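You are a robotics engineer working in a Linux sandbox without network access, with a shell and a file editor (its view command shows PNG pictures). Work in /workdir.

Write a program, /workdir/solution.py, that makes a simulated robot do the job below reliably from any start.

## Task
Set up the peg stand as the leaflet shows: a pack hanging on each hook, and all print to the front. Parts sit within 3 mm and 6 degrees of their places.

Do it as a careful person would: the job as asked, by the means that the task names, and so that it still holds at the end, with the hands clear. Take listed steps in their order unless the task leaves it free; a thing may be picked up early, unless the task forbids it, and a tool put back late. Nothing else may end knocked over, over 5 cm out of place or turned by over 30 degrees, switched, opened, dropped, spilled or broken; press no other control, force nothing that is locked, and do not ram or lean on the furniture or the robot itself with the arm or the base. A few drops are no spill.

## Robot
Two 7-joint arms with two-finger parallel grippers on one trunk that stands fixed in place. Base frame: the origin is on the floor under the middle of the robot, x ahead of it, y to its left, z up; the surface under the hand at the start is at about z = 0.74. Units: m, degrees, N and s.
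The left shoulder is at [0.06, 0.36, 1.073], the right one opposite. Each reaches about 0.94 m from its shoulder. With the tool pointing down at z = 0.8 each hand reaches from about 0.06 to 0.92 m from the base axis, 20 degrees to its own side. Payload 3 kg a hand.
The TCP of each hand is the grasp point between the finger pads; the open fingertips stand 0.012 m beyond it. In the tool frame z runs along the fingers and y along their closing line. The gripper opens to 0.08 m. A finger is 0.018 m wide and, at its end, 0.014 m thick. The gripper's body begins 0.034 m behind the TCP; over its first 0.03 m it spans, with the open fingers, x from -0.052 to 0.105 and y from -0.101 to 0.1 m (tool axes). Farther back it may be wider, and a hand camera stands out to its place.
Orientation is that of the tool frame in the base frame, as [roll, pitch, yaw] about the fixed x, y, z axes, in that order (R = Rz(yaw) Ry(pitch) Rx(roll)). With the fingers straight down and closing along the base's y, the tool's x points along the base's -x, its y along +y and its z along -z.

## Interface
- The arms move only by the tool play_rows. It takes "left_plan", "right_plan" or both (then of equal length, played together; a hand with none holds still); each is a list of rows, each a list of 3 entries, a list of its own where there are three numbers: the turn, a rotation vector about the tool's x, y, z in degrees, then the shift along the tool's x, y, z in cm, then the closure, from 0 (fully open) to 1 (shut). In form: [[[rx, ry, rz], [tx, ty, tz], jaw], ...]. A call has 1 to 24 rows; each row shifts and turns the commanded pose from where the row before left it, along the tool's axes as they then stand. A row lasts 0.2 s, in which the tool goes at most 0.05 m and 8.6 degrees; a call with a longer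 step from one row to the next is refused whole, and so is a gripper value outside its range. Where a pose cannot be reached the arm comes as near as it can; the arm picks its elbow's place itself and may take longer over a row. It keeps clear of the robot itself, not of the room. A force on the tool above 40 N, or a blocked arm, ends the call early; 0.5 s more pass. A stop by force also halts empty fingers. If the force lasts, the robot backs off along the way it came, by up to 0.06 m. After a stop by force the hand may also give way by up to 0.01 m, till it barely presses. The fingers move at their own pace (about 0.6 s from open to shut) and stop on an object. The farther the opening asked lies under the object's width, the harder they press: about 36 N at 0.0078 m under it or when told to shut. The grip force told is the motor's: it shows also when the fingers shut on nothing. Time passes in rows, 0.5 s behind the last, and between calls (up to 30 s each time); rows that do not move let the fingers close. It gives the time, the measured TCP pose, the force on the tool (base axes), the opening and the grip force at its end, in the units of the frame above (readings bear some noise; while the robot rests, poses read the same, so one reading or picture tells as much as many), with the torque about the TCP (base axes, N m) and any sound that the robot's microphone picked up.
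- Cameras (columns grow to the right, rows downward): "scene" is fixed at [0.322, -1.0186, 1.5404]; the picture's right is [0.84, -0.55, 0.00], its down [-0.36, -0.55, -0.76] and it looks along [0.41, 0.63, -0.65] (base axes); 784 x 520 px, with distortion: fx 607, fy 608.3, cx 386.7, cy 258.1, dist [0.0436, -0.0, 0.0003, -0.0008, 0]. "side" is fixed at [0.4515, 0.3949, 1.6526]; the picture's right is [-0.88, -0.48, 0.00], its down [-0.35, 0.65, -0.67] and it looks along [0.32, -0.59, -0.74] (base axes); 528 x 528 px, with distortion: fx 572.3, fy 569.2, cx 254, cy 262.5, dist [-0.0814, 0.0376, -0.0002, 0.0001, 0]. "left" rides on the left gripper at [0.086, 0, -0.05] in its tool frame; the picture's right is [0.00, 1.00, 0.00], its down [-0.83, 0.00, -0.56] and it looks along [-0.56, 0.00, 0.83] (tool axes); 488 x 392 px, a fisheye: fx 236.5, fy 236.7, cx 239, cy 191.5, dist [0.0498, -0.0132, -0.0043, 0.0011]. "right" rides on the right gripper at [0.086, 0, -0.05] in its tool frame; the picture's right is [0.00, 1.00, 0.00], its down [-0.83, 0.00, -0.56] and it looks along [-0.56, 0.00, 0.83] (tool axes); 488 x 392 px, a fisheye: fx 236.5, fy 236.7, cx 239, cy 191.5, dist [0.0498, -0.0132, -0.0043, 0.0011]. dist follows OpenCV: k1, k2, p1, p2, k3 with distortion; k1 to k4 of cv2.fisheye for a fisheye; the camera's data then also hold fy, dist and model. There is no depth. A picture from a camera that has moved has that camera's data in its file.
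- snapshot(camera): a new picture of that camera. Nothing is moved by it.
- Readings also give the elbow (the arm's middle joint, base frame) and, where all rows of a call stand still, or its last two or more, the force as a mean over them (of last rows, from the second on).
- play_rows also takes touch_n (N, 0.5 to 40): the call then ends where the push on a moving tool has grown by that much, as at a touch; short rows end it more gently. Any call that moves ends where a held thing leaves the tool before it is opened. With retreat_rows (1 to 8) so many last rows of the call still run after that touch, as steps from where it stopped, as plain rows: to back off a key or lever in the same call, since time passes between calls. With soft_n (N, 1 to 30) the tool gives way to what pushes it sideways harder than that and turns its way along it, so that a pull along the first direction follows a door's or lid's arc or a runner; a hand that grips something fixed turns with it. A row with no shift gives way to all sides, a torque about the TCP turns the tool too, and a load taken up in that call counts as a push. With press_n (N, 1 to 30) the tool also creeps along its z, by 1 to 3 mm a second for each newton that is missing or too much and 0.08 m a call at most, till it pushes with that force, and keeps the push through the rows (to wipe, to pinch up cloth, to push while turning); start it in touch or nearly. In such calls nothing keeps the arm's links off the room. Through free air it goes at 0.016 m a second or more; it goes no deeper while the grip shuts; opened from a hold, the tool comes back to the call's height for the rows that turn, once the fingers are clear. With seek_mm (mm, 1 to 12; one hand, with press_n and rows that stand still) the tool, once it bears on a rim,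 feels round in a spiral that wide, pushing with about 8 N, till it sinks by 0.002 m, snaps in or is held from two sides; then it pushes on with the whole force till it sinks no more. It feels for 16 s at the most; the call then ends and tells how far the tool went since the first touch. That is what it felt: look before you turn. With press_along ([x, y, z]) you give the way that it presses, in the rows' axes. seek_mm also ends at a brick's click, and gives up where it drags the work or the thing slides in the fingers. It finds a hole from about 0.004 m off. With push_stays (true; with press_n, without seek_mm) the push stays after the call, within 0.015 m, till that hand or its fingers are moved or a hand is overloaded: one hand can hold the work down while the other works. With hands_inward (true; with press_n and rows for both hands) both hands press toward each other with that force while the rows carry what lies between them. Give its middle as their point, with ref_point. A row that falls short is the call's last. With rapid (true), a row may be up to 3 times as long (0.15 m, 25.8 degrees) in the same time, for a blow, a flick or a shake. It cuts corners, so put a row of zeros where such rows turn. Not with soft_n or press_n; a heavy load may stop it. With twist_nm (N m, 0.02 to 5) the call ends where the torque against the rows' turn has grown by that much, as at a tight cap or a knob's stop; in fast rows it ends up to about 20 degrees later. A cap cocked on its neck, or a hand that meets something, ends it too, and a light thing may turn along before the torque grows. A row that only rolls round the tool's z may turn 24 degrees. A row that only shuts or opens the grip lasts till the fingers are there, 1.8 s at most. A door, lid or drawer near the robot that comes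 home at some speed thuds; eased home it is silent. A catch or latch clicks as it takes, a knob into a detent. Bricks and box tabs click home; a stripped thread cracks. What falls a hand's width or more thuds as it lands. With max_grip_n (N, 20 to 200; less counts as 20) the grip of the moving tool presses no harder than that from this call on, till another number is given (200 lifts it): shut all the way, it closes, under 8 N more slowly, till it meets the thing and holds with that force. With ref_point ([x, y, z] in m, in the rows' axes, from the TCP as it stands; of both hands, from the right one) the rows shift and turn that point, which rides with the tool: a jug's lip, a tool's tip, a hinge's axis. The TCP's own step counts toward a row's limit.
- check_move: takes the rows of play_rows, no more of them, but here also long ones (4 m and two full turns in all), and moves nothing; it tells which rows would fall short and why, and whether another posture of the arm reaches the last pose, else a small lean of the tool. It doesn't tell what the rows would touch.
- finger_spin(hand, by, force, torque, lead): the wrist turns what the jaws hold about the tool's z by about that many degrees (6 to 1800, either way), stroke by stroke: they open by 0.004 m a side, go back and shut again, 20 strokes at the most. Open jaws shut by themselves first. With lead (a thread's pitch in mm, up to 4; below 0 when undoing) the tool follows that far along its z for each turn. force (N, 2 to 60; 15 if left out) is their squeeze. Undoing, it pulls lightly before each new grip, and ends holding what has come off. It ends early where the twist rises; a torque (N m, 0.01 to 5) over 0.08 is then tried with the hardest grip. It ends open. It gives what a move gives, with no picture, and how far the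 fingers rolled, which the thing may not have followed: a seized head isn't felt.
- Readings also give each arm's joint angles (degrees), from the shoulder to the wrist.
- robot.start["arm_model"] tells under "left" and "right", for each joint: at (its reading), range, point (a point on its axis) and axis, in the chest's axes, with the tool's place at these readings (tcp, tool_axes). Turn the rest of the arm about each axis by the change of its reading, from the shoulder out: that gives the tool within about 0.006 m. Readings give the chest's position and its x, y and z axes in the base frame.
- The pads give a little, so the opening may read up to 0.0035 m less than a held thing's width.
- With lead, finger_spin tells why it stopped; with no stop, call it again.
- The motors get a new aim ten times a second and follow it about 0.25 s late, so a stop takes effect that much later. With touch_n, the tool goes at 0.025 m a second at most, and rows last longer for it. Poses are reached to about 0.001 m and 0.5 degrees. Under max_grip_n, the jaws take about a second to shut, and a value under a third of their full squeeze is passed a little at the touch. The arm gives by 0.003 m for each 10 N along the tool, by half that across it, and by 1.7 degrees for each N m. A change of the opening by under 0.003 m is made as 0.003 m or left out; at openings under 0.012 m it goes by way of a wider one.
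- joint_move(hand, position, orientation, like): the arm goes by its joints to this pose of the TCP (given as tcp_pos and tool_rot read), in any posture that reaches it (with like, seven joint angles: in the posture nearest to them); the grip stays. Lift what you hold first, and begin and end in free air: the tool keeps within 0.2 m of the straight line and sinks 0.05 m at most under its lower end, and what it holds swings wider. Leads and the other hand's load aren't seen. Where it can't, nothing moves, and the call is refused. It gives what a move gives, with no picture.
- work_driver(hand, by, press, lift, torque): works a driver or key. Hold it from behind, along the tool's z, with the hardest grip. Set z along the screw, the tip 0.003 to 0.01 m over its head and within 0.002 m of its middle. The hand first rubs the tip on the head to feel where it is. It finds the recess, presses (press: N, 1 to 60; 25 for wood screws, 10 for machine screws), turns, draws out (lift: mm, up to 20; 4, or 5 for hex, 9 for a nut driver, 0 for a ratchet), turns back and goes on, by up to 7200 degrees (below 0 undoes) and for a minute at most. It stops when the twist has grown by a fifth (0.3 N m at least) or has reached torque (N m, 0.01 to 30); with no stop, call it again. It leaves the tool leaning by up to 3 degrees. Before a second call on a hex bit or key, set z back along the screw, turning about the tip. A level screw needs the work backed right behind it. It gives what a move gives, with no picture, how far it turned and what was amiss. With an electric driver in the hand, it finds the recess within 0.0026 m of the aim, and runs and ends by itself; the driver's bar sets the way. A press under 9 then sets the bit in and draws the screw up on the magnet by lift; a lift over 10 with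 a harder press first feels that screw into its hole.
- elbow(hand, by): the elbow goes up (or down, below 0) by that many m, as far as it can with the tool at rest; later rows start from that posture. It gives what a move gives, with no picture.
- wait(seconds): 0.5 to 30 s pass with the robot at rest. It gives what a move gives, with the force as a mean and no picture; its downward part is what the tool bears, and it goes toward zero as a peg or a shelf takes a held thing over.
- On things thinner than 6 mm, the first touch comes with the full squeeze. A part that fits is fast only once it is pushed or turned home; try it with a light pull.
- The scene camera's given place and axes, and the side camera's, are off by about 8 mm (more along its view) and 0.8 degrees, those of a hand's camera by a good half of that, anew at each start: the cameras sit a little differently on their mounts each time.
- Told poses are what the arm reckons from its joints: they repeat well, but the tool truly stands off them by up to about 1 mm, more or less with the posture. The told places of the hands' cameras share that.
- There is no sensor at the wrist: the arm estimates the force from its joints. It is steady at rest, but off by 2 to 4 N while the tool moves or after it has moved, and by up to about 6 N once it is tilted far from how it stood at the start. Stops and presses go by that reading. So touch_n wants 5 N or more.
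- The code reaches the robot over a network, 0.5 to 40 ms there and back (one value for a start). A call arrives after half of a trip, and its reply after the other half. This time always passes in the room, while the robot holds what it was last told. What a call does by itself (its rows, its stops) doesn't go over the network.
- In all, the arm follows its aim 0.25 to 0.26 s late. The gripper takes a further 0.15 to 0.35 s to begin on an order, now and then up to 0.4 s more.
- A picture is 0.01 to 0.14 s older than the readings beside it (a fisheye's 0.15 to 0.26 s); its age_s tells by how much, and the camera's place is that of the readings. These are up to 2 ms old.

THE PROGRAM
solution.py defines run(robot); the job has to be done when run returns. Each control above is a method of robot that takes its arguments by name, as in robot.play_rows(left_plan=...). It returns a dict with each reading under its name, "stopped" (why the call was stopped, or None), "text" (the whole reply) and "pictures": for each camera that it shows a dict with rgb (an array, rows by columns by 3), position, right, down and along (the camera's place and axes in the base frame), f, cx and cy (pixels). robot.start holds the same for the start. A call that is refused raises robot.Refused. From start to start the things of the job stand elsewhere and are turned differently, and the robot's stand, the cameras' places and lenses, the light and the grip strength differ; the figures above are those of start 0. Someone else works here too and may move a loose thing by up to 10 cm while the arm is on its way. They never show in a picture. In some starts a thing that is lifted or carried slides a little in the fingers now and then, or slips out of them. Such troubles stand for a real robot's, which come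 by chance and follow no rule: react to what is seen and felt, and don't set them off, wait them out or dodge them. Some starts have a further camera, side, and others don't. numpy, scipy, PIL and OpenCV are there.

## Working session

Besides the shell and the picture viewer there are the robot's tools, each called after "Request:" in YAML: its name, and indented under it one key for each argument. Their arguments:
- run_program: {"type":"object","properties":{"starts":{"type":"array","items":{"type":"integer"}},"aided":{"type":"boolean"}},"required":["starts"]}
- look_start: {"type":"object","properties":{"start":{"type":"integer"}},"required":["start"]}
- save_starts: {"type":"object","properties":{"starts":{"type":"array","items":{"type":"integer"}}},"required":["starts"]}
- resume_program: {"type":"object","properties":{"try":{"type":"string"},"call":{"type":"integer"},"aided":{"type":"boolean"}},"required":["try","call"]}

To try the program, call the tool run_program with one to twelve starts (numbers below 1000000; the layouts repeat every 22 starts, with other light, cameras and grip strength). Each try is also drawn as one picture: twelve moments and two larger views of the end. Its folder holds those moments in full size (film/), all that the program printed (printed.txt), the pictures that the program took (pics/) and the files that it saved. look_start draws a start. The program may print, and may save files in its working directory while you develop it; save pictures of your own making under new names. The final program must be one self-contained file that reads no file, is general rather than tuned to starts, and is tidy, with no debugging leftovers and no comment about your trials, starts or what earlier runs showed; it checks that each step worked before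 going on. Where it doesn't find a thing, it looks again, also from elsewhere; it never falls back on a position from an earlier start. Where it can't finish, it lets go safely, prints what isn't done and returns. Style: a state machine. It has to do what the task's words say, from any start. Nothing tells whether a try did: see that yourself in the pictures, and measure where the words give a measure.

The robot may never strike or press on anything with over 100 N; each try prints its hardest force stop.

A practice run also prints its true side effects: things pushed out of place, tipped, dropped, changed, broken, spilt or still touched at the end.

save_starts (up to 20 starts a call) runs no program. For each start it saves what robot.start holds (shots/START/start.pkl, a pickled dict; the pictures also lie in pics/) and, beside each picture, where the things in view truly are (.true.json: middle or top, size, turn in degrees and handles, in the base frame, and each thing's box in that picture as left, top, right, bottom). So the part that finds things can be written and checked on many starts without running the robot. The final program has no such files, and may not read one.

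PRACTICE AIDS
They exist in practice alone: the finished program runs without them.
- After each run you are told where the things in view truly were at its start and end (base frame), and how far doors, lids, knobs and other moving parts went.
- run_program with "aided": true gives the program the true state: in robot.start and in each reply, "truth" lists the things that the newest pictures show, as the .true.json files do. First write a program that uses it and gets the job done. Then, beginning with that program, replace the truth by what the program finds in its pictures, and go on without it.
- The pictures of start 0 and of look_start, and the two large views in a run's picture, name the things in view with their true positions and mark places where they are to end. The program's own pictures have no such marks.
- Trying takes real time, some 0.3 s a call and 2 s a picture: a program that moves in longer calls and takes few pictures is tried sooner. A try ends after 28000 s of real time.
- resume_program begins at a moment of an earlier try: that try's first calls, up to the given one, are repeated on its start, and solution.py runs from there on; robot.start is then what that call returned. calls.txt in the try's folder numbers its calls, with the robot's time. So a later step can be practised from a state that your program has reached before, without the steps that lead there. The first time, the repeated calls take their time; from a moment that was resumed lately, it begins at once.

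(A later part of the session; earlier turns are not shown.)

```bash
cd /workdir && cat src/f_planner.py
```

```text
# ---------------------------------------------------------------- grasps

class Grasp(namedtuple("Grasp", "pose width opening cost rough", defaults=[False])):
    """The hand in the thing's axes, the thing's width there, and the jaws' opening before and after."""

    @property
    def least_width(self):
        """Jaws that shut further than this have lost the thing."""
        return 0.5 * MM if self.rough else max(0.3 * self.width, self.width - 12 * MM)


def grasps_of(shape, closing, width, opening, spots, cost=0.0):
    """Grasps that close along an axis, from (TCP in mm, turn of the hand from above about that axis)."""
    first = Z if closing is not Z else -X
    pad = np.array(list(itertools.product(np.linspace(-8, 8, 9), (-1, 1), np.linspace(-9, 11.5, 11))))
    found = []
    for (place, angle), roll in itertools.product(spots, (1, -1)):
        way = -turn(closing * angle * DEG) @ first
        hand = pose(np.column_stack([np.cross(roll * closing, way), roll * closing, way]), np.array(place) * MM)
        touching = shape.blocks.contain(transform(hand, pad * [1, width / 2 - 0.3, 1] * MM)).mean()
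        if touching > 0.04 and hand_boxes((width + 3) * MM).at(hand).clearance(shape.solid)[0] > 0.3 * MM:
            found.append(Grasp(hand, width * MM, opening * MM, cost + 1.2 * ramp(touching, 0.35, 0.04)))
    return found


def leaning(x, y, z, degrees, back, axis):
    """A spot for grasps_of whose TCP lies so many mm short of the point x, y, z."""
    return np.array([x, y, z]) + back * turn(axis * degrees * DEG) @ Z, degrees


def cornered(height, degrees, axis):
    """A spot for grasps_of that puts the fingers' lowest corner at this height on the z axis."""
    corner = turn(axis * degrees * DEG) @ (FINGERTIP * Z - FINGER_HALF * np.sign(degrees) * np.cross(axis, Z))
    return height * Z + corner, degrees


def hook_grasps():
    tilts = (0, 10, -10, 20, -20, 30, -30, 40, -40, 50, -50, 60, -60)
    all_round = np.arange(-180, 180, 22.5)
    by_tab = [cornered(7, tilt, X) for tilt in tilts]
    by_half_tab = [(place + np.sign(tilt) * aside * -Y, tilt)
                   for place, tilt in by_tab if abs(tilt) > 25 for aside in (4, 8)]
    off_its_back = [(cornered(height, tilt, Y)[0] - ahead * X, tilt)
                    for height in (4.5, 9.5) for tilt, ahead in ((-60, 3), (-68, 1))]
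    return (grasps_of(HOOK, Y, 20, 34, [cornered(8.8, tilt, Y) for tilt in tilts] + off_its_back)
            + grasps_of(HOOK, X, 6.6, 22, by_tab + by_half_tab)
            + grasps_of(HOOK, Y, 20, 32, [leaning(0, 0, z, tilt, back, Y) for z, back in ((-10, 7), (-10, 12), (10, 9))
                                          for tilt in all_round if abs(tilt) > 30], 0.3)
            + grasps_of(HOOK, X, 14.6, 26, [leaning(0, 0, -6, tilt, back, X) for back in (7, 14)
                                            for tilt in all_round if 30 < abs(tilt) < 160], 0.3)
            + grasps_of(HOOK, Z, 49.5, 61, [leaning(-2.5, 0, -5, tilt, back, Z) for back in (7, 13)
                                            for tilt in all_round if abs(tilt) < 140], 0.8))


def pack_grasps(shape):
    broad = [leaning(x * np.sign(tilt), 0, z, tilt, 7, Y)
             for tilt in (0, 7, -7, 15, -15, -22, 30, -30, -38, 45, -45, 60, -60, 75, -75)
             for x, z in ((3, 75), (0, 73), (3, 60), (3, 42))]
    broad += [leaning(x * np.sign(tilt), 0, z, tilt, 7, Y) for tilt in (90, -90, 112, -112, 135, -135, 155, -155)
              for x, z in ((3, 65), (3, 42), (8, 42), (3, 16))]
    narrow = [leaning(0, -y * np.sign(tilt), z, tilt, 7, X)
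              for tilt in (0, 22, -22, 45, -45, 65, -65, 90, -90, 115, -115, 140, -140)
              for y, z in ((0, 70), (10, 62), (10, 42), (10, 18)) if z > 20 or abs(tilt) > 80]
    return grasps_of(shape, Y, 45.2, 61, broad) + grasps_of(shape, X, 19.4, 36, narrow, 0.1)


def header_grasps():
    top = [((0, y, HEADER_HEIGHT - 6 + max(abs(tilt) - 22, 0) / 5), tilt)
           for y in (0, 25, -25, 50, -50, -70, 126, -126) for tilt in (0, 12, -12, 22, -22, 32, -32, 42, -42, 50)]
    ends = [((0, side * 130, 35), -side * tilt) for side in (1, -1) for tilt in (60, 90, 120)]
    bottom = [((0, y, 6), 180 + tilt) for y in (100, -100) for tilt in (0, 30, -30)]
    flat, shallow = ([((side * height, y, 35), 90 + 90 * side) for side in (1, -1) for y in (75, -75, 105, -105)]
                     for height in (10.6, 11.5))
    pinches = grasps_of(HEADER, X, 4, 30, top) + grasps_of(HEADER, X, 4, 30, ends + bottom, 0.5)
    faces_middle = [grasp.pose[1, 0] * grasp.pose[1, 3] > -0.05 for grasp in pinches]
    return ([grasp._replace(cost=grasp.cost + 8 * abs(grasp.pose[1, 3]) + (not seen))
             for grasp, seen in zip(pinches, faces_middle)]
            + grasps_of(HEADER, Z, HEADER_HEIGHT, 80, flat) + grasps_of(HEADER, Z, HEADER_HEIGHT, 80, shallow, 1))


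def rough_grasps(thing):
    """Pinches of whatever part is in reach. They fix nothing of the thing's pose, and only serve to shift it."""
    points = transform(thing.pose, np.concatenate([thing.shape.points[::3], thing.shape.edge_points[::3]]))
    spots = [points[0]]
    for _ in range(24):
        spots.append(points[length(points[:, None] - spots).min(1).argmax()])
    turns = np.array([tool((0, 0, 0), yaw, tilt)
                      for yaw in range(0, 360, 15) for tilt in (-55, -45, -30, -15, 0, 15, 26, 34, 44, 55)])
    hands = np.concatenate([moved(turns, spot - 4 * MM * turns[:, :3, 2]) for spot in spots])
    tips = hands[:, 2, 3] + (FINGERTIP * hands[:, 2, 2] - FINGER_HALF * abs(hands[:, 2, 0])) * MM
    hands[:, 2, 3] += np.maximum(max(thing.solid.lowest(), TABLE_Z) + 2 * MM - tips, 0)
    found = []
    for hand in hands:
        x, y, z = transform(inverse(hand), points).T / MM
        pinched = (abs(x) < FINGER_HALF) & (abs(z - 1) < FINGERTIP - 1)
        if pinched.any():
            low, high = y[pinched].min(), y[pinched].max()
            margin = np.minimum(FINGER_HALF - abs(x), FINGERTIP - z)
            hold = min(margin[pinched & (y < low + 1.5)].max(), margin[pinched & (y > high - 1.5)].max())
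            hand = hand @ shift(0, (low + high) / 2, 0)
            opening = min(15 * math.ceil((high - low + 16) / 15), 80)
            cost = 3 * ramp(hold, 7, 2) + 20 * length(hand[:3, 3] - thing.middle)
            if hold > 2 and high - low < 72:
                found.append(Grasp(inverse(thing.pose) @ hand, (high - low) * MM, opening * MM, cost, rough=True))
    return found


def presses(header):
    """Shut hands that have their lowest fingertip corner on the face of the lying header."""
    turns = np.array([tool((0, 0, 0), yaw, tilt) for yaw in range(0, 360, 30) for tilt in (-45, -30, -15, 0, 15)])
    corners = (FINGERTIP * turns[:, :3, 2] - FINGER_HALF * np.sign(turns[:, 2, :1].round(3)) * turns[:, :3, 0]) * MM
    face = 2 * np.sign(header.pose[2, 0])
    return [Grasp(inverse(header.pose) @ hand, 0, 0, abs(y) / 50 + abs(z - 35) / 30)
            for y in (0, 45, -45, 90, -90) for z in (35, 15, 55)
            for hand in moved(turns, (header.pose @ shift(face, y, z))[:3, 3] - corners)]


def leant(hands, lean):
    """Hand poses turned about their own TCP."""
    return pose(lean @ hands[..., :3, :3], hands[..., :3, 3])


# ---------------------------------------------------------------- planning

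# way: the thing's poses from where it rests to where it is free; lean: how far the hand is askew to it
Site = namedtuple("Site", "kind way cost lean", defaults=[np.eye(3)])
Step = namedtuple("Step", "site arm grasp")

STAND_OFF = 0.06
LIFT = 42
SAFE_HEIGHT = TABLE_Z + 0.14
REGRASP_COST = 3.0
HOPELESS = 10
STEEPEST = 77


def crowding(gap, wanted, least):
    return np.where(gap > least, ramp(gap, wanted, 0) ** 2 + 5 * ramp(gap, least + 4 * MM, least) ** 2, np.inf)


def lifted(frame, *heights):
    return [frame] + [moved(frame, Z * height * MM) for height in heights]


def threading(hanging, depth=PACK_AHEAD):
    """A pack's poses from hanging that far in front of the bar, along the prong and over its tip."""
    rise = HANG_HEIGHT - HOLE_MIDDLE
    return [hanging] + [hanging @ shift(depth - ahead, 0, rise + up)
                        for ahead, up in ((depth, 0), (max(depth, 54), 0), (PRONG_REACH, 2.9), (PRONG_REACH + 14, 2.9))]


class Planner:
    """Chooses grasps, places to change them, paths and places to look from."""

    def __init__(self, scene, arms):
        self.scene, self.arms = scene, arms
        self.grasps = {HOOK: hook_grasps(), HEADER: header_grasps()}
        self.grasps.update(dict.fromkeys(PACKS.values(), pack_grasps(PACKS["red"])))
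        self.shunned = []
        self.random = np.random.default_rng(0)

    # ---- sites

    def way_out(self, thing):
        """The thing's poses till it is free: off its prong, out from under the bar, or just up."""
        frame, slot = self.scene.frame.pose, self.scene.hanging_slot(thing)
        if slot is not None:
            depth = -(inverse(frame) @ thing.pose)[0, 3] / MM
            return [thing.pose] + threading(self.scene.pack_place(slot) @ shift(PACK_AHEAD - depth, 0, 0), depth)[1:]
        if not UNDER_BAR.at(frame).contain(thing.middle[None])[0]:
            return lifted(thing.pose, LIFT)
        ahead = transform(inverse(frame) @ thing.pose, thing.shape.corners)[:, 0].max() + (PRONG_REACH + 15) * MM
        way = lifted(thing.pose, 5)
        return way + lifted(moved(way[1], -ahead * frame[:3, 0]), LIFT / 2)

    def goals(self, thing, slot):
        scene = self.scene
        if thing in scene.hooks:
            return [Site("bar", lifted(scene.hook_place(slot), LIFT + 6), 0.0)]
        if thing in scene.packs and not scene.hook_in(slot):
            return self.set_downs(thing, thing.shape.rests[:1])
        if thing in scene.packs:
            return [Site("prong", threading(scene.pack_place(slot)), 0.0)]
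        return [Site("posts", lifted(scene.header_place() @ about(Y, -pitch), 22, 38), 0.4 * pitch)
                for pitch in (0, 1, 2)]

    def origins(self, thing):
        """Where the thing is now. A hand that is short of reach or room may take it a little askew."""
        way = self.way_out(thing)
        if thing is self.scene.header:
            leans = [(thing.pose[:3, 1], angle) for angle in (3, 6, 9, 11, 13, 15) if thing.pose[2, 2] > 0.9]
        else:
            leans = [(axis, 9) for axis in (X, Y) if thing.middle[2] < TABLE_Z + 0.06 and thing in self.scene.packs]
        return [Site("origin", way, 0.0)] + [Site("origin", way, 0.25 * angle, turn(side * axis * angle * DEG))
                                             for axis, angle in leans for side in (1, -1)]

    def free_spots(self, thing, count):
        """Roomy spots on the table, near the thing and the robot, and not near each other."""
        spots = self.scene.table.layers(np.zeros(1))[0, ::5, ::5].reshape(-1, 3)
        spots = spots[self.scene.table.margin(spots) > 0.085]
        solids = Boxes.join(other.solid for other in self.scene.known(thing))
        room = length(np.maximum(abs(solids.local(spots + 0.04 * Z)) - solids.halves[:, None], 0)).min(0)
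        stretch = np.min([length(spots - arm.kinematics.shoulder) for arm in self.arms], axis=0)
        cost = (3 * ramp(room, 0.13, 0.03) + 2 * ramp(stretch, 0.66, 0.85) + 1.5 * length(spots - thing.middle)
                + ramp(self.scene.table.margin(spots), 0.14, 0.085) / 2)
        chosen = []
        for k in np.argsort(cost):
            if len(chosen) < count and all(length(spots[k] - spot) > 0.1 for spot, _ in chosen):
                chosen.append((spots[k], cost[k]))
        return chosen

    def set_downs(self, thing, rests, count=3):
        scene, sites = self.scene, []
        for spot, cost in self.free_spots(thing, count):
            sites += [Site("table", lifted(place, LIFT), cost / 2)
                      for place in resting_poses(thing.shape, [spot], rests=rests, step=30)]
        if thing in scene.hooks and scene.rack.pose is not None:
            sites += [Site("rack", lifted(place, LIFT), 0.5) for place in scene.rack_places((-1, 0, 1))]
        solids = Boxes.join(other.solid for other in scene.known(thing) if other is not scene.rack)
        return [site for site in sites if thing.shape.solid.at(site.way[0]).clearance(solids)[0] > 0.015]

    def lay_downs(self, arm):
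        """Free places on the table for the held thing, tilted as it is now, where it can well be taken again."""
        thing = arm.held
        height = thing.middle[2] - self.moving_parts(arm).at(arm.pose).lowest() + 2 * MM
        turns = about(Z, np.arange(0, 360, 45)) @ moved(thing.pose, -thing.middle)
        sites = [Site("table", lifted(place, LIFT), cost) for spot, cost in self.free_spots(thing, 5)
                 for place in moved(turns, spot + height * Z)]
        costs = self.costs_as_held(arm, sites) + self.retaking(thing, sites) + self.random.random(len(sites))
        costs += [2 * (angle_between(site.way[0], thing.pose) < 30) for site in sites]
        return [sites[k] for k in np.argsort(costs)[:5] if np.isfinite(costs[k])]

    def hand_overs(self, thing, upright):
        """Poses in the air over the table's near edge, between the arms."""
        near = self.scene.table.layers(np.zeros(1))[0, 0, 0, 0]
        tilts = np.concatenate([about(Y, np.arange(0, 360, 45)), about(X, [45, 90, -45, -90])])
        turns = about(Z, [0]) if upright else np.concatenate([about(Z, yaw) @ tilts for yaw in (0, 90, 180, 270)])
        places = [(near + x, y, TABLE_Z + z) for x, y, z in ((0.12, 0.03, 0.12), (0.12, 0.1, 0.2), (0.1, 0.0, 0.3))]
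        poses = centred(thing.shape, turns, places)
        roomy = thing.shape.solid.at(poses).clearance(self.scene.obstacles(thing)) > 0.025
        return [Site("hand-over", [frame], 3 * (frame[2, 3] - TABLE_Z) + 0.5 * (1 - frame[2, 2]))
                for frame in poses[roomy]]

    # ---- costs

    def costs(self, arm, sites, grasps, obstacles):
        """For each site and grasp what speaks against it; infinite where it can't be done."""
        grips = np.array([grasp.pose for grasp in grasps])
        ways = np.array([[site.way[0], site.way[len(site.way) // 2], site.way[-1]] for site in sites])
        leans = np.array([site.lean for site in sites])
        hands = leant(ways[:, None] @ grips[None, :, None], leans[:, None, None]).reshape(-1, 3, 4, 4)
        hands = np.concatenate([hands, backed(hands[:, :1], STAND_OFF / 2), backed(hands[:, :1], STAND_OFF)], 1)
        openings = np.tile([grasp.opening for grasp in grasps], len(sites))
        tilt = np.arccos(np.clip(-hands[:, 0, 2, 2], -1, 1)) / DEG
        sight = unit(-np.array([0.086, 0, -0.05])) @ hands[:, 0, 2, :3].T
        cost = np.where(arm.kinematics.may_reach(hands).all(1) & (tilt < STEEPEST),
                        0.3 * (tilt / 45) ** 2 + ramp(tilt, 60, STEEPEST) + 0.6 * (1 + sight), np.inf)
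        for opening in set(openings):
            for part, wanted, least, weight in ((finger_boxes(opening), 0.006, 0.5 * MM, 0.4),
< truncated lines 262-285 >
...costs(arm, sites, self.grasps[thing.shape], obstacles) for arm in self.arms])
        return np.minimum(np.sort(costs)[:, :3], HOPELESS).mean(1)

    def shun(self, thing, step):
        """Make the hand poses of a failed step dearer, so that another way is tried."""
        if step.site.kind in ("origin", "hand-over", "drag"):
            self.shunned.append((step.arm, leant(step.site.way[0] @ step.grasp.pose, step.site.lean)))
        if step.site.kind != "origin" and thing.carrier:
            self.shunned.append((thing.carrier, thing.carrier.carrying(step.site.way[0])))

    @staticmethod
    def hands_clash(grasp, grasps):
        """Which grasps of the second hand would come too near a first hand with this grasp."""
        first = Boxes.join(hand_boxes(grasp.opening).at(backed(grasp.pose, back)) for back in (0, 0.03))
        poses = np.array([hand_boxes(other.opening).at(backed(other.pose, back)).poses
                          for other in grasps for back in (0, 0.03)])
        gap = Boxes(poses, hand_boxes(0).halves).clearance(first).reshape(-1, 2).min(1)
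        return np.where(gap > 0.005, ramp(gap, 0.03, 0), np.inf)

    @staticmethod
    def arms_clash(giver, hand, hands):
        """What it costs that the forearms come near each other, for each of these poses of the second hand."""
        forearms = []
        for arm, poses in ((giver, hand[None]), (giver.other, hands)):
            wrists = backed(poses, WRIST_TO_TCP)[:, :3, 3]
            to_elbow = unit(arm.kinematics.shoulder + 0.15 * Z - wrists)
            forearms.append(wrists + np.multiply.outer([0, 0.1, 0.2, 0.3], to_elbow))
        return 8 * ramp(length(forearms[0][:, None] - forearms[1]).min((0, 1)), 0.21, 0.14)

    # ---- the order of grasps

    def route(self, thing, goals, last_resort=False):
        """The cheapest steps that bring a thing to one of the goals; each names the grasp taken there."""
        carrier = thing.carrier
        grasps = list(self.grasps[thing.shape])
        obstacles = self.scene.obstacles(thing)
        if carrier:
            grasps.append(carrier.grasp._replace(pose=inverse(carrier.grip)))
        own = np.array([grasp.cost for grasp in grasps])
        fit = np.array([0.0 if self.suits_goal(thing, grasp) else np.inf for grasp in grasps])
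        finish = {arm: self.costs(arm, goals, grasps, obstacles) + fit for arm in self.arms}
        if carrier:
            own[-1] = np.inf
            reached = {(carrier, len(grasps) - 1): (0.0, [])}
        else:
            origins = self.origins(thing)
            reached = {(arm, g): (costs.min() + own[g], [Step(origins[costs.argmin()], arm, grasps[g])])
                       for arm in self.arms for g, costs in enumerate(self.costs(arm, origins, grasps, obstacles).T)
                       if np.isfinite(costs.min())}
        stops, best, fresh = [], (np.inf, None), reached
        for depth in range(5):
            for (arm, g), (cost, steps) in fresh.items():
                goal = finish[arm][:, g].argmin()
                if cost + finish[arm][goal, g] < best[0]:
                    best = cost + finish[arm][goal, g], steps + [Step(goals[goal], arm, None)]
            least = min((cost for cost, _ in (reached if depth < 2 else fresh).values()), default=np.inf)
            if best[0] <= least + (1 + (depth == 1)) * REGRASP_COST + 2:
                break
            if depth < 2:
                sites = self.stops(thing, depth == 0, last_resort)
                if sites:
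                    costs = {arm: self.costs(arm, sites, grasps, obstacles) for arm in self.arms}
                    stops += [(site, {arm: costs[arm][s] for arm in self.arms}) for s, site in enumerate(sites)]
            fresh = {state: way for state, way in self.extend(reached, stops, grasps, own).items()
                     if way[0] < reached.get(state, (np.inf,))[0]}
            reached = reached | fresh
        return best[1]

    def shifting(self, thing):
        """The step, as a route, that takes a thing which no planned grasp suits, to lay it down in the open."""
        site, grasps, options = self.origins(thing)[0], rough_grasps(thing), []
        for arm in self.arms if grasps else ():
            costs = self.costs(arm, [site], grasps, self.scene.obstacles(thing))[0]
            options += [(cost + grasp.cost, Step(site, arm, grasp))
                        for cost, grasp in zip(costs, grasps) if np.isfinite(cost)]
        for _, step in sorted(options, key=lambda option: option[0]):
            hands = np.array([backed(step.grasp.pose, back) for back in (0, 0.01, 0.025)])
            if hand_boxes(step.grasp.opening).at(hands).clearance(thing.shape.solid).min() > 2.5 * MM:
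                return [step]
        return None

    def dragging(self, thing):
        """The step, as a route, that slides the lying header under a fingertip to where it can be taken."""
        scene, upper_face = self.scene, thing.pose[:3, 0] * np.sign(thing.pose[2, 0])
        if thing is not scene.header or upper_face[2] < 0.8 or thing.middle[2] > TABLE_Z + 0.04:
            return None
        flat = nudged(thing.pose, np.r_[0, 0, TABLE_Z + 2 * MM - thing.middle[2], swing(upper_face, Z)], thing.middle)
        solids, solid = Boxes.join(other.solid for other in scene.known(thing)), thing.shape.solid
        ways, ends = [], []
        for yaw, distance in itertools.product(range(0, 360, 30), (0.04, 0.06, 0.08, 0.1, 0.13)):
            offset = turn(Z * yaw * DEG) @ X * distance
            way = moved(thing.pose, np.linspace(0, 1, 7)[:, None] * offset)
            gaps = solid.at(way).clearance(solids)
            if (gaps.min() > min(gaps[0], 0) - 1.5 * MM and solid.at(moved(flat, offset)).clearance(solids)[0] > 0.012
                    and scene.table.margin(thing.middle + offset) > 0.065):
                ways.append(list(way))
                ends.append(Site("table", lifted(moved(flat, offset), LIFT), 12 * distance))
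        if not ends:
            return None
        ease, grasps = self.retaking(thing, ends), presses(thing)
        sites = [Site("drag", ways[k], ease[k]) for k in np.argsort(ease)[:6] if ease[k] < HOPELESS]
        options = [(cost + grasp.cost, Step(site, arm, grasp)) for arm in (self.arms if sites else ())
                   for site, costs in zip(sites, self.costs(arm, sites, grasps, scene.obstacles(thing)))
                   for cost, grasp in zip(costs, grasps) if np.isfinite(cost)]
        return options and [min(options, key=lambda option: option[0])[1]]

    def suits_goal(self, thing, grasp):
        """A grip at its middle keeps the header level; a pack's grip has to keep the hand's back off the hook's tab."""
        if thing is self.scene.header:
            return abs(grasp.pose[1, 3]) < 0.08 and abs(grasp.pose[0, 1]) > 0.99
        return thing in self.scene.hooks or grasp.pose[0, 0] > -math.cos(11 * DEG)

    def stops(self, thing, plain, last_resort):
        """Where the grasp can be changed: the plain ways, or the further ones.

        A hook is handed over only as a last resort, since from that height it may bounce off the table.
        """
        rests = thing.shape.rests
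        if thing in self.scene.packs:
            return self.set_downs(thing, rests[:1]) if plain else self.set_downs(thing, rests[1:], 1)
        if thing is self.scene.header:
            upright = abs(thing.pose[2, 2]) > 0.9
            return self.hand_overs(thing, upright) if plain or upright else []
        if last_resort and not plain:
            return self.hand_overs(thing, False)
        return self.set_downs(thing, rests[2:], 1 if plain else 4)

    def extend(self, reached, stops, grasps, own):
        """All grasps that can be had by one more change, each with its cheapest steps."""
        further, clashes, grips = {}, {}, np.array([grasp.pose for grasp in grasps])
        for site, costs in stops:
            arrivals = sorted(((cost + costs[arm][g], arm.side, g, arm, steps)
                               for (arm, g), (cost, steps) in reached.items() if np.isfinite(costs[arm][g])),
                              key=lambda arrival: arrival[:3])
            for cost, _, g, arm, steps in arrivals[:12 if site.kind == "hand-over" else 1]:
                options = {taker: costs[taker] + own + cost + REGRASP_COST for taker in self.arms}
                if site.kind == "hand-over":
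                    if g not in clashes:
                        clashes[g] = self.hands_clash(grasps[g], grasps)
                    hands = site.way[0] @ grips
                    options = {arm.other: options[arm.other] + clashes[g] + self.arms_clash(arm, hands[g], hands)}
                for taker, totals in options.items():
                    for h in np.nonzero(np.isfinite(totals))[0]:
                        if totals[h] < further.get((taker, h), (np.inf,))[0]:
                            further[taker, h] = totals[h], steps + [Step(site, taker, grasps[h])]
        return further

    # ---- paths

    def moving_parts(self, arm):
        parts = [hand_boxes(arm.width)]
        return Boxes.join(parts + ([arm.held.shape.solid.at(arm.grip)] if arm.held else []))

    def surroundings(self, arm):
        return Boxes.join([self.scene.obstacles(arm.held), arm.other.solid])

    @staticmethod
    def corner_sets(start, goal, shoulder, laden):
        """Lists of corners between two places, short ones first. A load stays low, so that it can't fall far."""
        lowest, highest = sorted((start[2], goal[2]))
        levels = [highest + rise for rise in (0, 0.03, 0.07, 0.12, 0.18, 0.25)]
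        if laden:
            levels += list(np.arange(lowest, highest - 0.015, 0.025))
        sets = [[]]
        for level, style in itertools.product(levels, range(5)):
            a, b = (np.r_[end[:2], level] for end in (start, goal))
            inward = [end + unit((shoulder - end) * [1, 1, 0]) * 0.06 * (style - 2) for end in (a, b)]
            sets.append([[a, b], [a, np.r_[a[0], b[1:]], b], [a, np.r_[b[0], a[1:]], b], inward, inward][style])

        def effort(corners):
            places = np.array([start] + corners + [goal])
            heights = (places[1:, 2] + places[:-1, 2]) / 2 - lowest
            return length(np.diff(places, axis=0)) @ (1 + laden * heights / 0.02)

        random = np.random.default_rng(0)
        return sorted(sets, key=effort) + [[end + random.normal(size=3) * [0.07, 0.1, 0.07] + [-0.05, 0, 0.1]
                                            for end in (start, goal)] for _ in range(120)]

    def path(self, arm, goal):
        """Hand poses, close together, that lead to the goal clear of everything; None if there are none."""
        kinematics, start = arm.kinematics, arm.pose
        (end_joints,), _ = kinematics.solve(goal[None])
        parts, obstacles = self.moving_parts(arm), self.surroundings(arm)
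        reckoned = kinematics.forward(np.array([arm.joints, end_joints]))[0]
        ends_turn = turn_vector(np.array([start, goal]) @ inverse(reckoned))
        turning = max(angle_between(start, goal) * DEG, abs(end_joints - arm.joints)[6]) * 0.12
        for corners in self.corner_sets(start[:3, 3], goal[:3, 3], kinematics.shoulder, bool(arm.held)):
            places = np.array([start[:3, 3]] + corners + [goal[:3, 3]])
            legs = length(np.diff(places, axis=0)) + 1e-6
            shares = legs * ([0] + [1] * (len(legs) - 2) + [0] if corners else [1])
            shares /= shares.sum()
            counts = np.ceil(np.maximum(legs, shares * turning) / 0.015).astype(int) * ((legs > MM) | (shares > 0))
            along = np.concatenate([[0]] + [k + np.arange(1, n + 1) / n for k, n in enumerate(counts) if n])
            points = np.column_stack([np.interp(along, range(len(places)), column) for column in places.T])
            share = np.interp(along, range(len(places)), np.r_[0, np.cumsum(shares)])[:, None]
            seeds = arm.joints + share * (end_joints - arm.joints)
            hands = pose(turn(ends_turn[0] + share * (ends_turn[1] - ends_turn[0]))
                         @ kinematics.forward(seeds)[0][:, :3, :3], points)
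            gone = np.interp(along, range(len(places)), np.r_[0, np.cumsum(np.maximum(legs, shares * turning))])
            from_ends = np.array([gone, gone[-1] - gone])
            hand_gaps = parts.at(hands).clearance(obstacles)
            if self.keeps_gap(hand_gaps, 0.018, from_ends) and self.stays_over_table(arm, hands):
                joints, strain = kinematics.solve(hands, seeds)
                arm_gaps = kinematics.limbs(joints).clearance(self.scene.obstacles(arm.held))
                if (np.isfinite(strain) | (from_ends.min(0) < 0.03)).all() and self.keeps_gap(arm_gaps, 0, from_ends):
                    stops = (along % 1 == 0) | (np.arange(len(along)) % 2 == 0)
                    return list(hands[stops][1:])
        return None

    @staticmethod
    def keeps_gap(gaps, wanted, from_ends):
        """Whether the gaps along a path are as wanted; near an end, the gap that it has there will do."""
        at_ends = gaps[[0, -1], None] - 2 * MM + 0.18 * np.maximum(from_ends - 0.02, 0)
        return (gaps >= np.minimum(wanted, at_ends.min(0))).all()

    def stays_over_table(self, arm, hands):
        if not arm.held:
            return True
        margins = self.scene.table.margin(transform(hands @ arm.grip, arm.held.shape.middle[None])[:, 0])
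        return margins.min() >= min(0.08, margins[0] - 0.01, margins[-1] - 0.01)

    # ---- places to look from

    def viewpoints(self, arm, points, distance, preference):
        """Hand poses that see these points, best first; preference costs the directions towards the camera."""
        middle, camera = points.mean(0), arm.camera
        turns = np.array([tool((0, 0, 0), yaw, tilt) for yaw in range(0, 360, 20) for tilt in (-30, -10, 10, 28)])
        cameras = [turns @ camera.mount @ about(X, -down) for down in (0, 14)]
        hands = np.concatenate([moved(turns, middle - aimed[:, :3, 2] * distance * scale - aimed[:, :3, 3])
                                for aimed in cameras for scale in (1, 1.35, 1.8)])
        eyes = (hands @ camera.mount)[:, :3, 3]
        obstacles = self.surroundings(arm)
        joints, cost = arm.kinematics.solve(hands)
        cost += preference(unit(eyes - middle)) + length(eyes - middle) / distance
        cost += 2 * ramp(arm.kinematics.limbs(joints).clearance(arm.other.solid), 0.03, -0.01)
        cost += 0.8 * length(hands[:, :3, 3] - arm.pose[:3, 3]) + angle_between(hands, arm.pose) / 400
        cost += 3 * (1 - camera.shows(transform(inverse(hands), points), arm.width).mean(1))
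        cost[(self.moving_parts(arm).at(hands).clearance(obstacles) < 0.035) | (hands[:, 2, 3] < SAFE_HEIGHT)] = np.inf
        for k in np.nonzero(np.isfinite(cost))[0]:
            cost[k] += 3 * (obstacles.entry(eyes[k], points - eyes[k]) < 0.85).mean()
        return [hands[k] for k in np.argsort(cost)[:6] if np.isfinite(cost[k])]
```

```bash
cd /workdir && grep -n "class Evidence" -A 140 src/c_vision.py | cut -d- -f2- | head -170
```

```text
168:class Evidence:
    """What some pictures say for and against poses of one shape among other known things."""

    def __init__(self, shape, views, others, table=None, doubt=0.2):
        """A pixel that has the right colour, but may have it from something else, counts only by doubt."""
        self.shape, self.views, self.sights = shape, views, []
        solids = Boxes.join(other.solid for other in others)
        shiny = Boxes.join(other.shape.shiny.at(other.pose) for other in others)
        for view in views:
            depth, doubtful = view.free_depth(solids)
            doubtful |= widened(view.depth(shiny))
            if table is not None:
                doubtful |= ~table.fills(view) & (depth > 5)
            maps = []
            for colour in shape.palette:
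                kin = {colour, "paper"} | (WHITES if colour in WHITES else set())
                alike = Boxes.join(other.solid for other in others if kin & set(other.shape.palette))
                taken = widened(view.depth(alike))
                value = 2 * view.share(colour) - 1
                unsure = taken | (doubtful if colour in WHITES | {"dark", "paper"} else False)
                maps.append(np.where(unsure & (value > 0), doubt * value, value))
            self.sights.append((view, np.array(maps), depth))

    def weigh(self, poses, stride=1, prints_only=False):
        """For each pose: pixels that fit less pixels that don't, and pixels in sight."""
        shape = self.shape
        chosen = abs(shape.normals[:, 0]) > 0.9 if prints_only else slice(None, None, stride)
        points, normals = shape.points[chosen].astype(np.float32), shape.normals[chosen]
        score, seen = np.zeros((2, len(poses)))
        for view, maps, depth in self.sights:
            relative = inverse(view.frame) @ poses
            local = transform(relative.astype(np.float32), points)
            distance = np.sqrt(np.einsum("nmi,nmi->nm", local, local))
            cosine = (inverse(relative)[:, :3, 3] @ normals.T - (points * normals).sum(1)) / distance
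            row, column = view.camera.index(view.camera.project(local))
            area = stride * shape.areas[chosen] * view.camera.focal.prod() * cosine / distance ** 2
            area *= (distance > NEAREST) & (distance < depth[row, column] + 3 * MM) & (cosine > 0.25 * prints_only)
            score += (area * maps[shape.colours[chosen], row, column]).sum(1)
            seen += area.sum(1)
        return score, seen

    def peaks(self, grid, count):
        """The places in a grid of points (..., 3) that have the shape's colours in most pictures."""
        total, sighted = np.zeros(grid.shape[:-1]), np.zeros(grid.shape[:-1])
        for view, maps, depth in self.sights:
            row, column = view.camera.index(view.project(grid))
            visible = length(grid - view.frame[:3, 3]) < depth[row, column]
            total += visible * maps.max(0)[row, column]
            sighted += visible
        cell = length(grid[0, 1, 0] - grid[0, 0, 0])
        blur = self.shape.radius / cell / 6
        field = ndimage.gaussian_filter(np.maximum(total / (sighted + 1), 0), (0, blur, blur))
        tops = (field == ndimage.maximum_filter(field, (len(grid) * 2, 1 + int(6 * blur), 1 + int(6 * blur))))
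        tops &= field > max(0.25 * field.max(), 0.01)
        return grid[tops][np.argsort(-field[tops])[:count]]

    def climb(self, poses, spread, rounds=10, tries=24, stride=1):
        """Improve each pose by random steps that start at this spread and shrink."""
        random = np.random.default_rng(0)
        for k in range(rounds):
            size = len(poses), tries, 6
            steps = (random.normal(size=size) * (random.random(size) < 0.6)) @ spread.T * 0.75 ** k
            steps[:, 0] = 0
            pivots = transform(poses, self.shape.middle[None])
            variants = nudged(poses[:, None], steps, pivots)
            scores = self.weigh(variants.reshape(-1, 4, 4), stride)[0].reshape(len(poses), tries)
            poses = variants[np.arange(len(poses)), scores.argmax(1)]
        return poses[np.argsort(-scores.max(1))]

    def best(self, poses, count):
        """The most telling of many poses, none much like a better one."""
        scores = np.concatenate([self.weigh(part, 3)[0] for part in np.array_split(poses, len(poses) // 500 + 1)])
        kept = []
        for candidate in poses[np.argsort(-scores)[:20 * count]]:
            if all(angle_between(candidate, other) > 25 or length(candidate[:3, 3] - other[:3, 3]) > 0.03
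                   for other in kept):
                kept.append(candidate)
        return np.array(kept[:count])

    def facing(self, frame):
        """This pose, or a flipped one if the print clearly speaks for that."""
        flipped = frame @ self.shape.flips
        score, seen = self.weigh(flipped, prints_only=True)
        score[0] += 0.05 * seen[0] + 60
        return flipped[score.argmax()]

    def header_offset(self, frame):
        """By how many mm the header lies along its length from this pose; its long edges don't tell that."""
        offsets, along = np.arange(-30, 31), np.arange(-HEADER_HALF - 30, HEADER_HALF + 30) + 0.5
        points = transform(frame, np.array(list(itertools.product([0], along, range(6, 66, 6)))) * MM)
        votes = np.zeros(len(points))
        for view, maps, depth in self.sights:
            rays = points - view.frame[:3, 3]
            across, lengthwise, _ = abs(unit(rays) @ frame[:3, :3]).T
            row, column = view.camera.index(view.project(points))
            votes += (length(rays) < depth[row, column]) * (across > 0.15 + 0.3 * lengthwise) * maps.max(0)[row, column]
        scores = np.convolve(votes.reshape(len(along), -1).sum(1), np.ones(2 * HEADER_HALF), "valid")
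        return offsets[(scores - 2 * abs(offsets)).argmax()]

    def support(self, frame):
        """From -1 to 1: how well the pixels in sight fit this pose. In shade white may look like wood."""
        score, seen = self.weigh(frame[None])
        return max(score[0] / (seen[0] + 30), -0.1 if "white" in self.shape.palette else -1)


def spread_of(across, up, tilt, yaw):
    """How uncertain a pose is (the root of its covariance), from mm and degrees."""
    return np.diag([across * MM, across * MM, up * MM, tilt * DEG, tilt * DEG, yaw * DEG])


# ---------------------------------------------------------------- measuring by edges

def nearest_edges(image, pixels, normals, reach):
    """How far along each normal the picture has an edge, and how strong that is."""
    along = np.arange(-reach - 1.5, reach + 1.51, 0.5)
    sideways = np.array([-1.5, -0.5, 0.5, 1.5])[:, None] * (normals[:, ::-1] * [1, -1])[:, None, None]
    spots = pixels[:, None, None] + along[:, None, None] * normals[:, None, None] + sideways
    spots = spots.astype(np.float32).reshape(len(pixels), -1, 2)
    profile = cv2.remap(image, spots[..., 0], spots[..., 1], cv2.INTER_CUBIC).reshape(len(pixels), -1, 4, 3).mean(2)
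    slope = length(profile[:, 2:] - profile[:, :-2])
    before, here, after = slope[:, :-2], slope[:, 1:-1], slope[:, 2:]
    merit = here * (here >= before) * (here > after) * np.exp(-(along[2:-2] / reach) ** 2)
    top = np.arange(len(pixels)), merit.argmax(1)
    fine = (before - after)[top] / np.minimum((before - 2 * here + after)[top], -1e-6) / 4
    return along[2:-2][top[1]] + np.clip(fine, -0.25, 0.25), here[top] * (merit[top] > 0)


def edge_errors(view, thing, solids, reach):
    """For a thing's edge points in sight: place, pixels per metre of shift and of thickening, error, weight."""
    shape, eye, axes = thing.shape, view.frame[:3, 3], thing.pose[:3, :3]
    points, ways = transform(thing.pose, shape.edge_points), shape.edge_ways @ axes.T
    radial = unit(np.cross(ways, points - eye)) * shape.edge_radii[:, None]
    points, outwards = points + radial, shape.edge_outwards @ axes.T + unit(radial)
    pixels = view.project(points)
    chord = view.project(points + ways * shape.spacing) - pixels
    density = np.minimum(length(chord) / 3, 1)
    keep = view.camera.usable[view.camera.index(pixels)] & (np.diff(np.cumsum(density) // 1, prepend=0) > 0)
    keep &= (pixels > 8).all(1) & (pixels < np.subtract(view.camera.size, 8)).all(1)
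    keep[keep] = solids.entry(eye, points[keep] - eye) > 0.9995
    points, pixels, normals = points[keep], pixels[keep], unit(chord[keep])[:, ::-1] * [1, -1]
    if not len(points):
```

```bash
cd /workdir && sed -n 260,288p src/f_planner.py; grep -n "flips" src/*.py; grep -n "class Thing" -A 32 src/*.py | cut -d- -f3-; cat src/z_dev.py | head -150
```

```text
        for opening in set(openings):
            for part, wanted, least, weight in ((finger_boxes(opening), 0.006, 0.5 * MM, 0.4),
                                                (HAND_BODY, 0.02, -2 * MM, 1.2)):
                live = np.nonzero(np.isfinite(cost) & (openings == opening))[0]
                gap = part.at(hands[live].reshape(-1, 4, 4)).clearance(obstacles, wanted)
                cost[live] += weight * crowding(gap.reshape(-1, 5).min(1), wanted, least)
        for k in (0, 2, 4):
            live = np.nonzero(np.isfinite(cost))[0]
            if len(live):
                joints, strain = arm.kinematics.solve(hands[live, k])
                gap = arm.kinematics.limbs(joints).clearance(obstacles)
                cost[live] += (strain + crowding(gap, 0.015, -4 * MM)) * (1 if k == 0 else 0.25)
        for shy_arm, hand in self.shunned:
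            if shy_arm is arm:
                cost += 2 * (length(hands[:, 0, :3, 3] - hand[:3, 3]) < 0.02) * (angle_between(hands[:, 0], hand) < 18)
        return cost.reshape(len(sites), -1) + np.array([site.cost for site in sites])[:, None]

    def costs_as_held(self, arm, sites):
        """What speaks against putting the held thing at each site, as it now sits in the hand."""
        grasp = arm.grasp._replace(pose=inverse(arm.grip))
        return self.costs(arm, sites, [grasp], self.scene.obstacles(arm.held))[:, 0]

    def retaking(self, thing, sites):
        """For each site how hard it would be to take the thing from there."""
        obstacles = self.scene.obstacles(thing)
        costs = np.hstack([self.costs(arm, sites, self.grasps[thing.shape], obstacles) for arm in self.arms])
        return np.minimum(np.sort(costs)[:, :3], HOPELESS).mean(1)

    def shun(self, thing, step):
src/b_shapes.py:16:    flips: the turns that only its print gives away.
src/b_shapes.py:19:    def __init__(self, parts, prints=(), rods=(), rod_colour=None, rests=(np.eye(4),), flips=(),
src/b_shapes.py:21:        self.flips = np.array([np.eye(4), *flips])
src/b_shapes.py:134:    prints=[(box((9.6, 11), 23, (0, 78.2)), "label")], rests=[np.eye(4)] + LYING, flips=[about(Z, 180)], points=700)
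src/b_shapes.py:147:               flips=[about(Z, 180)] + [shift(0, 0, HEADER_HEIGHT) @ about(axis, 180) for axis in (X, Y)])
src/c_vision.py:249:        flipped = frame @ self.shape.flips
src/b_shapes.py:178:class Thing:
    """A thing in the room; its pose is None while its place is not known."""

    def __init__(self, name, shape):
        self.name, self.shape = name, shape
        self.pose = self.last_pose = self.carrier = None
        self.is_dim = False

    def lose(self):
        if self.pose is not None:
            self.pose, self.last_pose = None, self.pose

    @property
    def middle(self):
        return transform(self.pose, self.shape.middle[None])[0]

    @property
    def outline(self):
        return transform(self.pose, self.shape.corners[::3])

    @property
    def solid(self):
        return self.shape.solid.at(self.pose)


# ================================================================ development only
import pickle, time, copy, base64, zlib, traceback, sys, io
np.set_printoptions(precision=1, suppress=True, linewidth=220)
DEV = dict(log=None, t=0.0, n=0, calls=0, truth=[], job=None, cpu=time.process_time())
PACKCOL = {'pack of hair pins': 'red', 'pack of hair ties': 'blue', 'pack of hair clips': 'yellow'}
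def heading(frame): return math.atan2(frame[1, 0], frame[0, 0]) / DEG
def log(*a):
    print('%6.1f #%d' % (DEV['t'], DEV['calls']), *a, file=DEV['log']); DEV['log'].flush()
def perr(T, U):
    return np.r_[(T[:3, 3] - U[:3, 3]) * 1e3, np.degrees(turn_vector(T @ inverse(U)))].round(1)
import warnings; warnings.filterwarnings('ignore', 'Gimbal')
def pstr(T):
    return 'None' if T is None else '(%.4f %.4f %.4f)' % tuple(T[:3, 3]) + str(Rotation.from_matrix(T[:3, :3]).as_euler('xyz', degrees=True).round(1))
CENTRE = {FRAME: ('peg stand frame', (-40, 0, 108)), HOOK: ('display hook', (-30, 0, -5)), HEADER: ('header board', (0, 0, 35))}
CENTRE.update({PACKS[c]: (n, (0, 0, 53)) for n, c in PACKCOL.items()})
def vs_truth(thing):
    if thing.pose is None or thing.shape not in CENTRE: return ''
    name, c = CENTRE[thing.shape]; mine = (thing.pose @ shift(*c))[:3, 3]
    ts = [t for t in DEV['truth'] if t['name'] == name]
    if not ts: return ''
    t = min(ts, key=lambda t: length(mine - t['centre']))
    return 'ERR %s yaw %.1f tilt %.1f/%s' % (((mine - t['centre']) * 1e3).round(1), (heading(thing.pose) - t['yaw'] - 90 + 180) % 360 - 180, np.degrees(np.arccos(np.clip(thing.pose[2, 2], -1, 1))), t.get('tilt'))
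class Spy:
    def __init__(s, robot): s.r = robot; s.start = robot.start; s.Refused = robot.Refused
    def play_rows(s, **k):
        r = s.r.play_rows(**k); DEV['t'] = r['t']; DEV['calls'] += 1
        side = 'left' if 'left_plan' in k else 'right'
        DEV['text'] = r['text']
        snd = [l for l in r['text'].split('\n') if 'sound' in l or 'thud' in l or 'heard' in l]
        if r['stopped'] and 'as much as was asked' not in r['stopped'] or snd: log('   STOP', side, (r['stopped'] or '')[:130], 'F', r[side + '_contact_force'], snd)
        return r
    def joint_move(s, **k):
        r = s.r.joint_move(**k); DEV['calls'] += 1; log('   joint_move', k['hand'], np.round(k['like']), '->', r[k['hand'] + '_joint angles'], r['stopped']); return r
    def snapshot(s, **k):
        r = s.r.snapshot(**k); DEV['calls'] += 1; DEV['truth'] = (r.get('truth') or []) + [t for t in DEV['truth'] if DEV.get('tt') == DEV['calls'] - 2 and t['name'] not in [u['name'] for u in r.get('truth') or []]]; DEV['tt'] = DEV['calls']
        return r
def wrap(cls, name, after):
    f = getattr(cls, name)
    def g(*a, **k):
        r = f(*a, **k); after(r, *a, **k); return r
    setattr(cls, name, g)
def _look(v, arm):
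    DEV['n'] += 1; v.n = DEV['n']; sc = DEV['job'].scene
    pickle.dump(dict(rgb=v.rgb, hand=v.hand, parts=tuple(v.robot_parts), side=arm.side, w=arm.width, mount_error=arm.camera.mount_error, wood=arm.camera.wood, told=arm.camera.told_mount,
                     focal=arm.camera.focal, centre=arm.camera.centre, bend=arm.camera.bend, truth=DEV['truth'], poses=[t.pose for t in sc.things], held=[bool(t.carrier) for t in sc.things],
                     grasp=arm.grasp and tuple(arm.grasp), margins=None if sc.table is None else (sc.table.margins * 200).astype(np.uint8)), open('v%03d.pkl' % v.n, 'wb'))
wrap(Arm, 'look', _look)
wrap(Arm, 'read', lambda r, a, reply: setattr(a, 'force', np.array(reply[a.side + '_contact_force'])))
wrap(View, '__init__', lambda r, s, c, rgb, *a: setattr(s, 'rgb', rgb))
_pol = Scene._polish
def _polish(s, thing, ev, *a):
    r = _pol(s, thing, ev, *a); DEV.setdefault('merits', []).append(round(float(r.merit), 2)); return r
Scene._polish = _polish
def merits(): return DEV.pop('merits', [])
_follow = Scene.follow
def follow(s, thing, views, spread, **k):
    b = thing.pose; r = _follow(s, thing, views, spread, **k)
    log('   follow', thing.name, [v.n for v in views], r, merits(), 'moved', perr(thing.pose, b), vs_truth(thing)); return r
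Scene.follow = follow
_track = Scene.track
def track(s, thing, views, base=None):
    b = thing.pose; r = _track(s, thing, views, base)
    log('   track', thing.name, [v.n for v in views], r, 'moved', perr(thing.pose, b), vs_truth(thing)); return r
Scene.track = track
_measure = Scene.measure
def measure(s, priors, views, *a, **k):
    b = {t: t.pose for t in priors}; r = _measure(s, priors, views, *a, **k)
    for t in priors:
        if r[t] < .55 or abs(perr(t.pose, b[t])).max() > 1 or len(priors) > 1: log('   measure', t.name, [v.n for v in views], 'met %.2f' % r[t], 'moved', perr(t.pose, b[t]), vs_truth(t))
    return r
Scene.measure = measure
wrap(Scene, 'find', lambda r, s, t, v: log('   find', t.name, [x.n for x in v], sorted(merits())[::-1][:3], 'DIM' if t.is_dim and r else '', pstr(t.pose), vs_truth(t)))
wrap(Thing, 'lose', lambda r, t: log('   LOST', t.name, pstr(t.last_pose)))
wrap(Arm, 'jaws', lambda r, a, w, **k: k and log('   jaws', a.side, w, k, '->', a.width, 'F', a.force))
def _feel(r, a, hands, *x, **k): (r or length(a.force) > 5) and log('   feel', a.side, r, 'left', perr(a.pose, hands[-1]), 'F', a.force)
wrap(Arm, 'feel', _feel)
def _move(r, a, hands, *x, **k):
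    e = perr(a.pose, hands[-1])
    if length(e[:3]) > 1.8: log('   move', a.side, len(hands), pstr(hands[-1]), e, 'q', np.degrees(a.joints).round().astype(int))
wrap(Arm, 'move', _move)
_mv = Arm.move
def mv(a, hands, *x, **k):
    try: return _mv(a, hands, *x, **k)
    except FellShort: log('   SHORT', a.side, pstr(hands[-1]), perr(a.pose, hands[-1]), 'q', np.degrees(a.joints).round(), 'other', pstr(a.other.pose), [l[:300] for l in DEV['text'].split('\n') if 'row' in l or 'reach' in l]); raise
Arm.move = mv
def _ins(r, s, arm, base=None):
    if arm.held is s.scene.header and base: log('   header in seat', perr(arm.held.pose, s.scene.header_place()))
wrap(Skills, 'inspect', _ins)
def gdesc(g):
    T = g.pose; return '%s%s from%s cam%s' % ('xyz'[abs(T[:3, 1]).argmax()], (T[:3, 3] * 1e3).round().astype(int), (-T[:3, 2] * 100).round().astype(int), (T[:3, 0] * 10).round().astype(int))
wrap(Planner, 'route', lambda r, *a, **k: log('   route', 'NONE' if r is None else ' | '.join(
    '%s %s %s %s' % (s.site.kind, pstr(s.site.way[0]) if s.site.kind in ('table', 'hand-over') else 'lean%d' % round(angle_between(s.site.lean, np.eye(3))), s.arm.side, gdesc(s.grasp) if s.grasp else '') for s in r)))
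wrap(Planner, 'shifting', lambda r, p, t: log('   shifting', r and (r[0].arm.side, pstr(t.pose @ r[0].grasp.pose), 'w %.0f' % (r[0].grasp.width * 1e3), gdesc(r[0].grasp))))
wrap(Planner, 'dragging', lambda r, p, t: log('   dragging', r and (r[0].arm.side, pstr(t.pose @ r[0].grasp.pose), (r[0].site.way[-1] - r[0].site.way[0])[:3, 3] * 1e3, r[0].site.cost, gdesc(r[0].grasp))))
wrap(Arm, 'wipe', lambda r, a, *x: log('   wipe', pstr(a.pose), a.force))
SHAPES = dict(FRAME=FRAME, RACK=RACK, HOLDER=HOLDER, HOOK=HOOK, HEADER=HEADER, LEAFLET=LEAFLET, **PACKS)
class P(pickle.Pickler):
    def persistent_id(s, o):
        if isinstance(o, Spy): return 'robot'
        if isinstance(o, Shape): return [k for k, v in SHAPES.items() if v is o][0]
        if isinstance(o, np.ndarray) and o.size > 50000 and o.dtype != np.uint8: return 'big'
        if isinstance(o, type) and o.__name__ in globals() and globals()[o.__name__] is o: return 'class:' + o.__name__
def save_state(job, name):
    g, t = job.planner.grasps, job.scene.table; job.planner.grasps = None
    if t: t.small = np.rint(t.margins * 1000).clip(0, 255).astype(np.uint8)
    f = io.BytesIO(); P(f).dump((job, DEV['n'])); job.planner.grasps = g
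    open('state_%04d_%s.bin' % (DEV['calls'], name), 'wb').write(zlib.compress(f.getvalue()))
def load_state(blob, robot):
    class U(pickle.Unpickler):
        def persistent_load(s, k): return robot if k == 'robot' else None if k == 'big' else globals()[k[6:]] if k.startswith('class:') else SHAPES[k]
    job, DEV['n'] = U(io.BytesIO(zlib.decompress(blob))).load()
    job.planner.grasps = Planner(job.scene, job.skills.arms).grasps
    job.planner.__dict__.setdefault('random', np.random.default_rng(0))
    for th in job.scene.things: th.__dict__.setdefault('is_dim', False)
    t = job.scene.table; t.margins = t.small / 1000.
    t.grid = np.stack(np.meshgrid([TABLE_Z], np.arange(0.2, 1.4, t.CELL), np.arange(-1.2, 0.8, t.CELL), indexing="ij"), -1)[..., [1, 2, 0]]
    for a in job.skills.arms:
        c = a.camera; c.rays = c._rays(); c.usable = (c.rays[..., 2] > math.cos(60 * DEG)) & ((c.rays @ c.told_mount[2, :3]) > 0.26)
    return job
def spy_state(name):
    f = getattr(Job, name)
    def g(job):
        log(name.upper(), job.task and (job.task.thing.name, job.task.slot), 'cpu %.0f' % (time.process_time() - DEV['cpu']))
        if name in ('choose', 'plan', 'recover'): save_state(job, name)
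        if name == 'plan' and DEV.get('at_plan'): DEV['at_plan'](job)
        try: return f(job)
        except Trouble as e: log('TROUBLE', e); raise
    setattr(Job, name, g)
for st in State:
    if st is not State.DONE: spy_state(st.name.lower())
RESUME = None
def run(robot):
    DEV['log'] = open('log.txt', 'w'); spy = Spy(robot)
    try:
        if RESUME:
            job = DEV['job'] = load_state(base64.b64decode(RESUME[0]), spy); DEV['calls'] = RESUME[2]
            job.run(State[RESUME[1].upper()])
        else:
            job = DEV['job'] = Job(spy); job.run()
        sc = job.scene
        log('END', [(t.name, perr(t.pose, p)) for t, p in [(sc.packs[k], sc.pack_place(k)) for k in range(3)] + [(sc.header, sc.header_place())] if t.pose is not None])
    except Exception:
        log(traceback.format_exc()); print(traceback.format_exc()[-600:])
```

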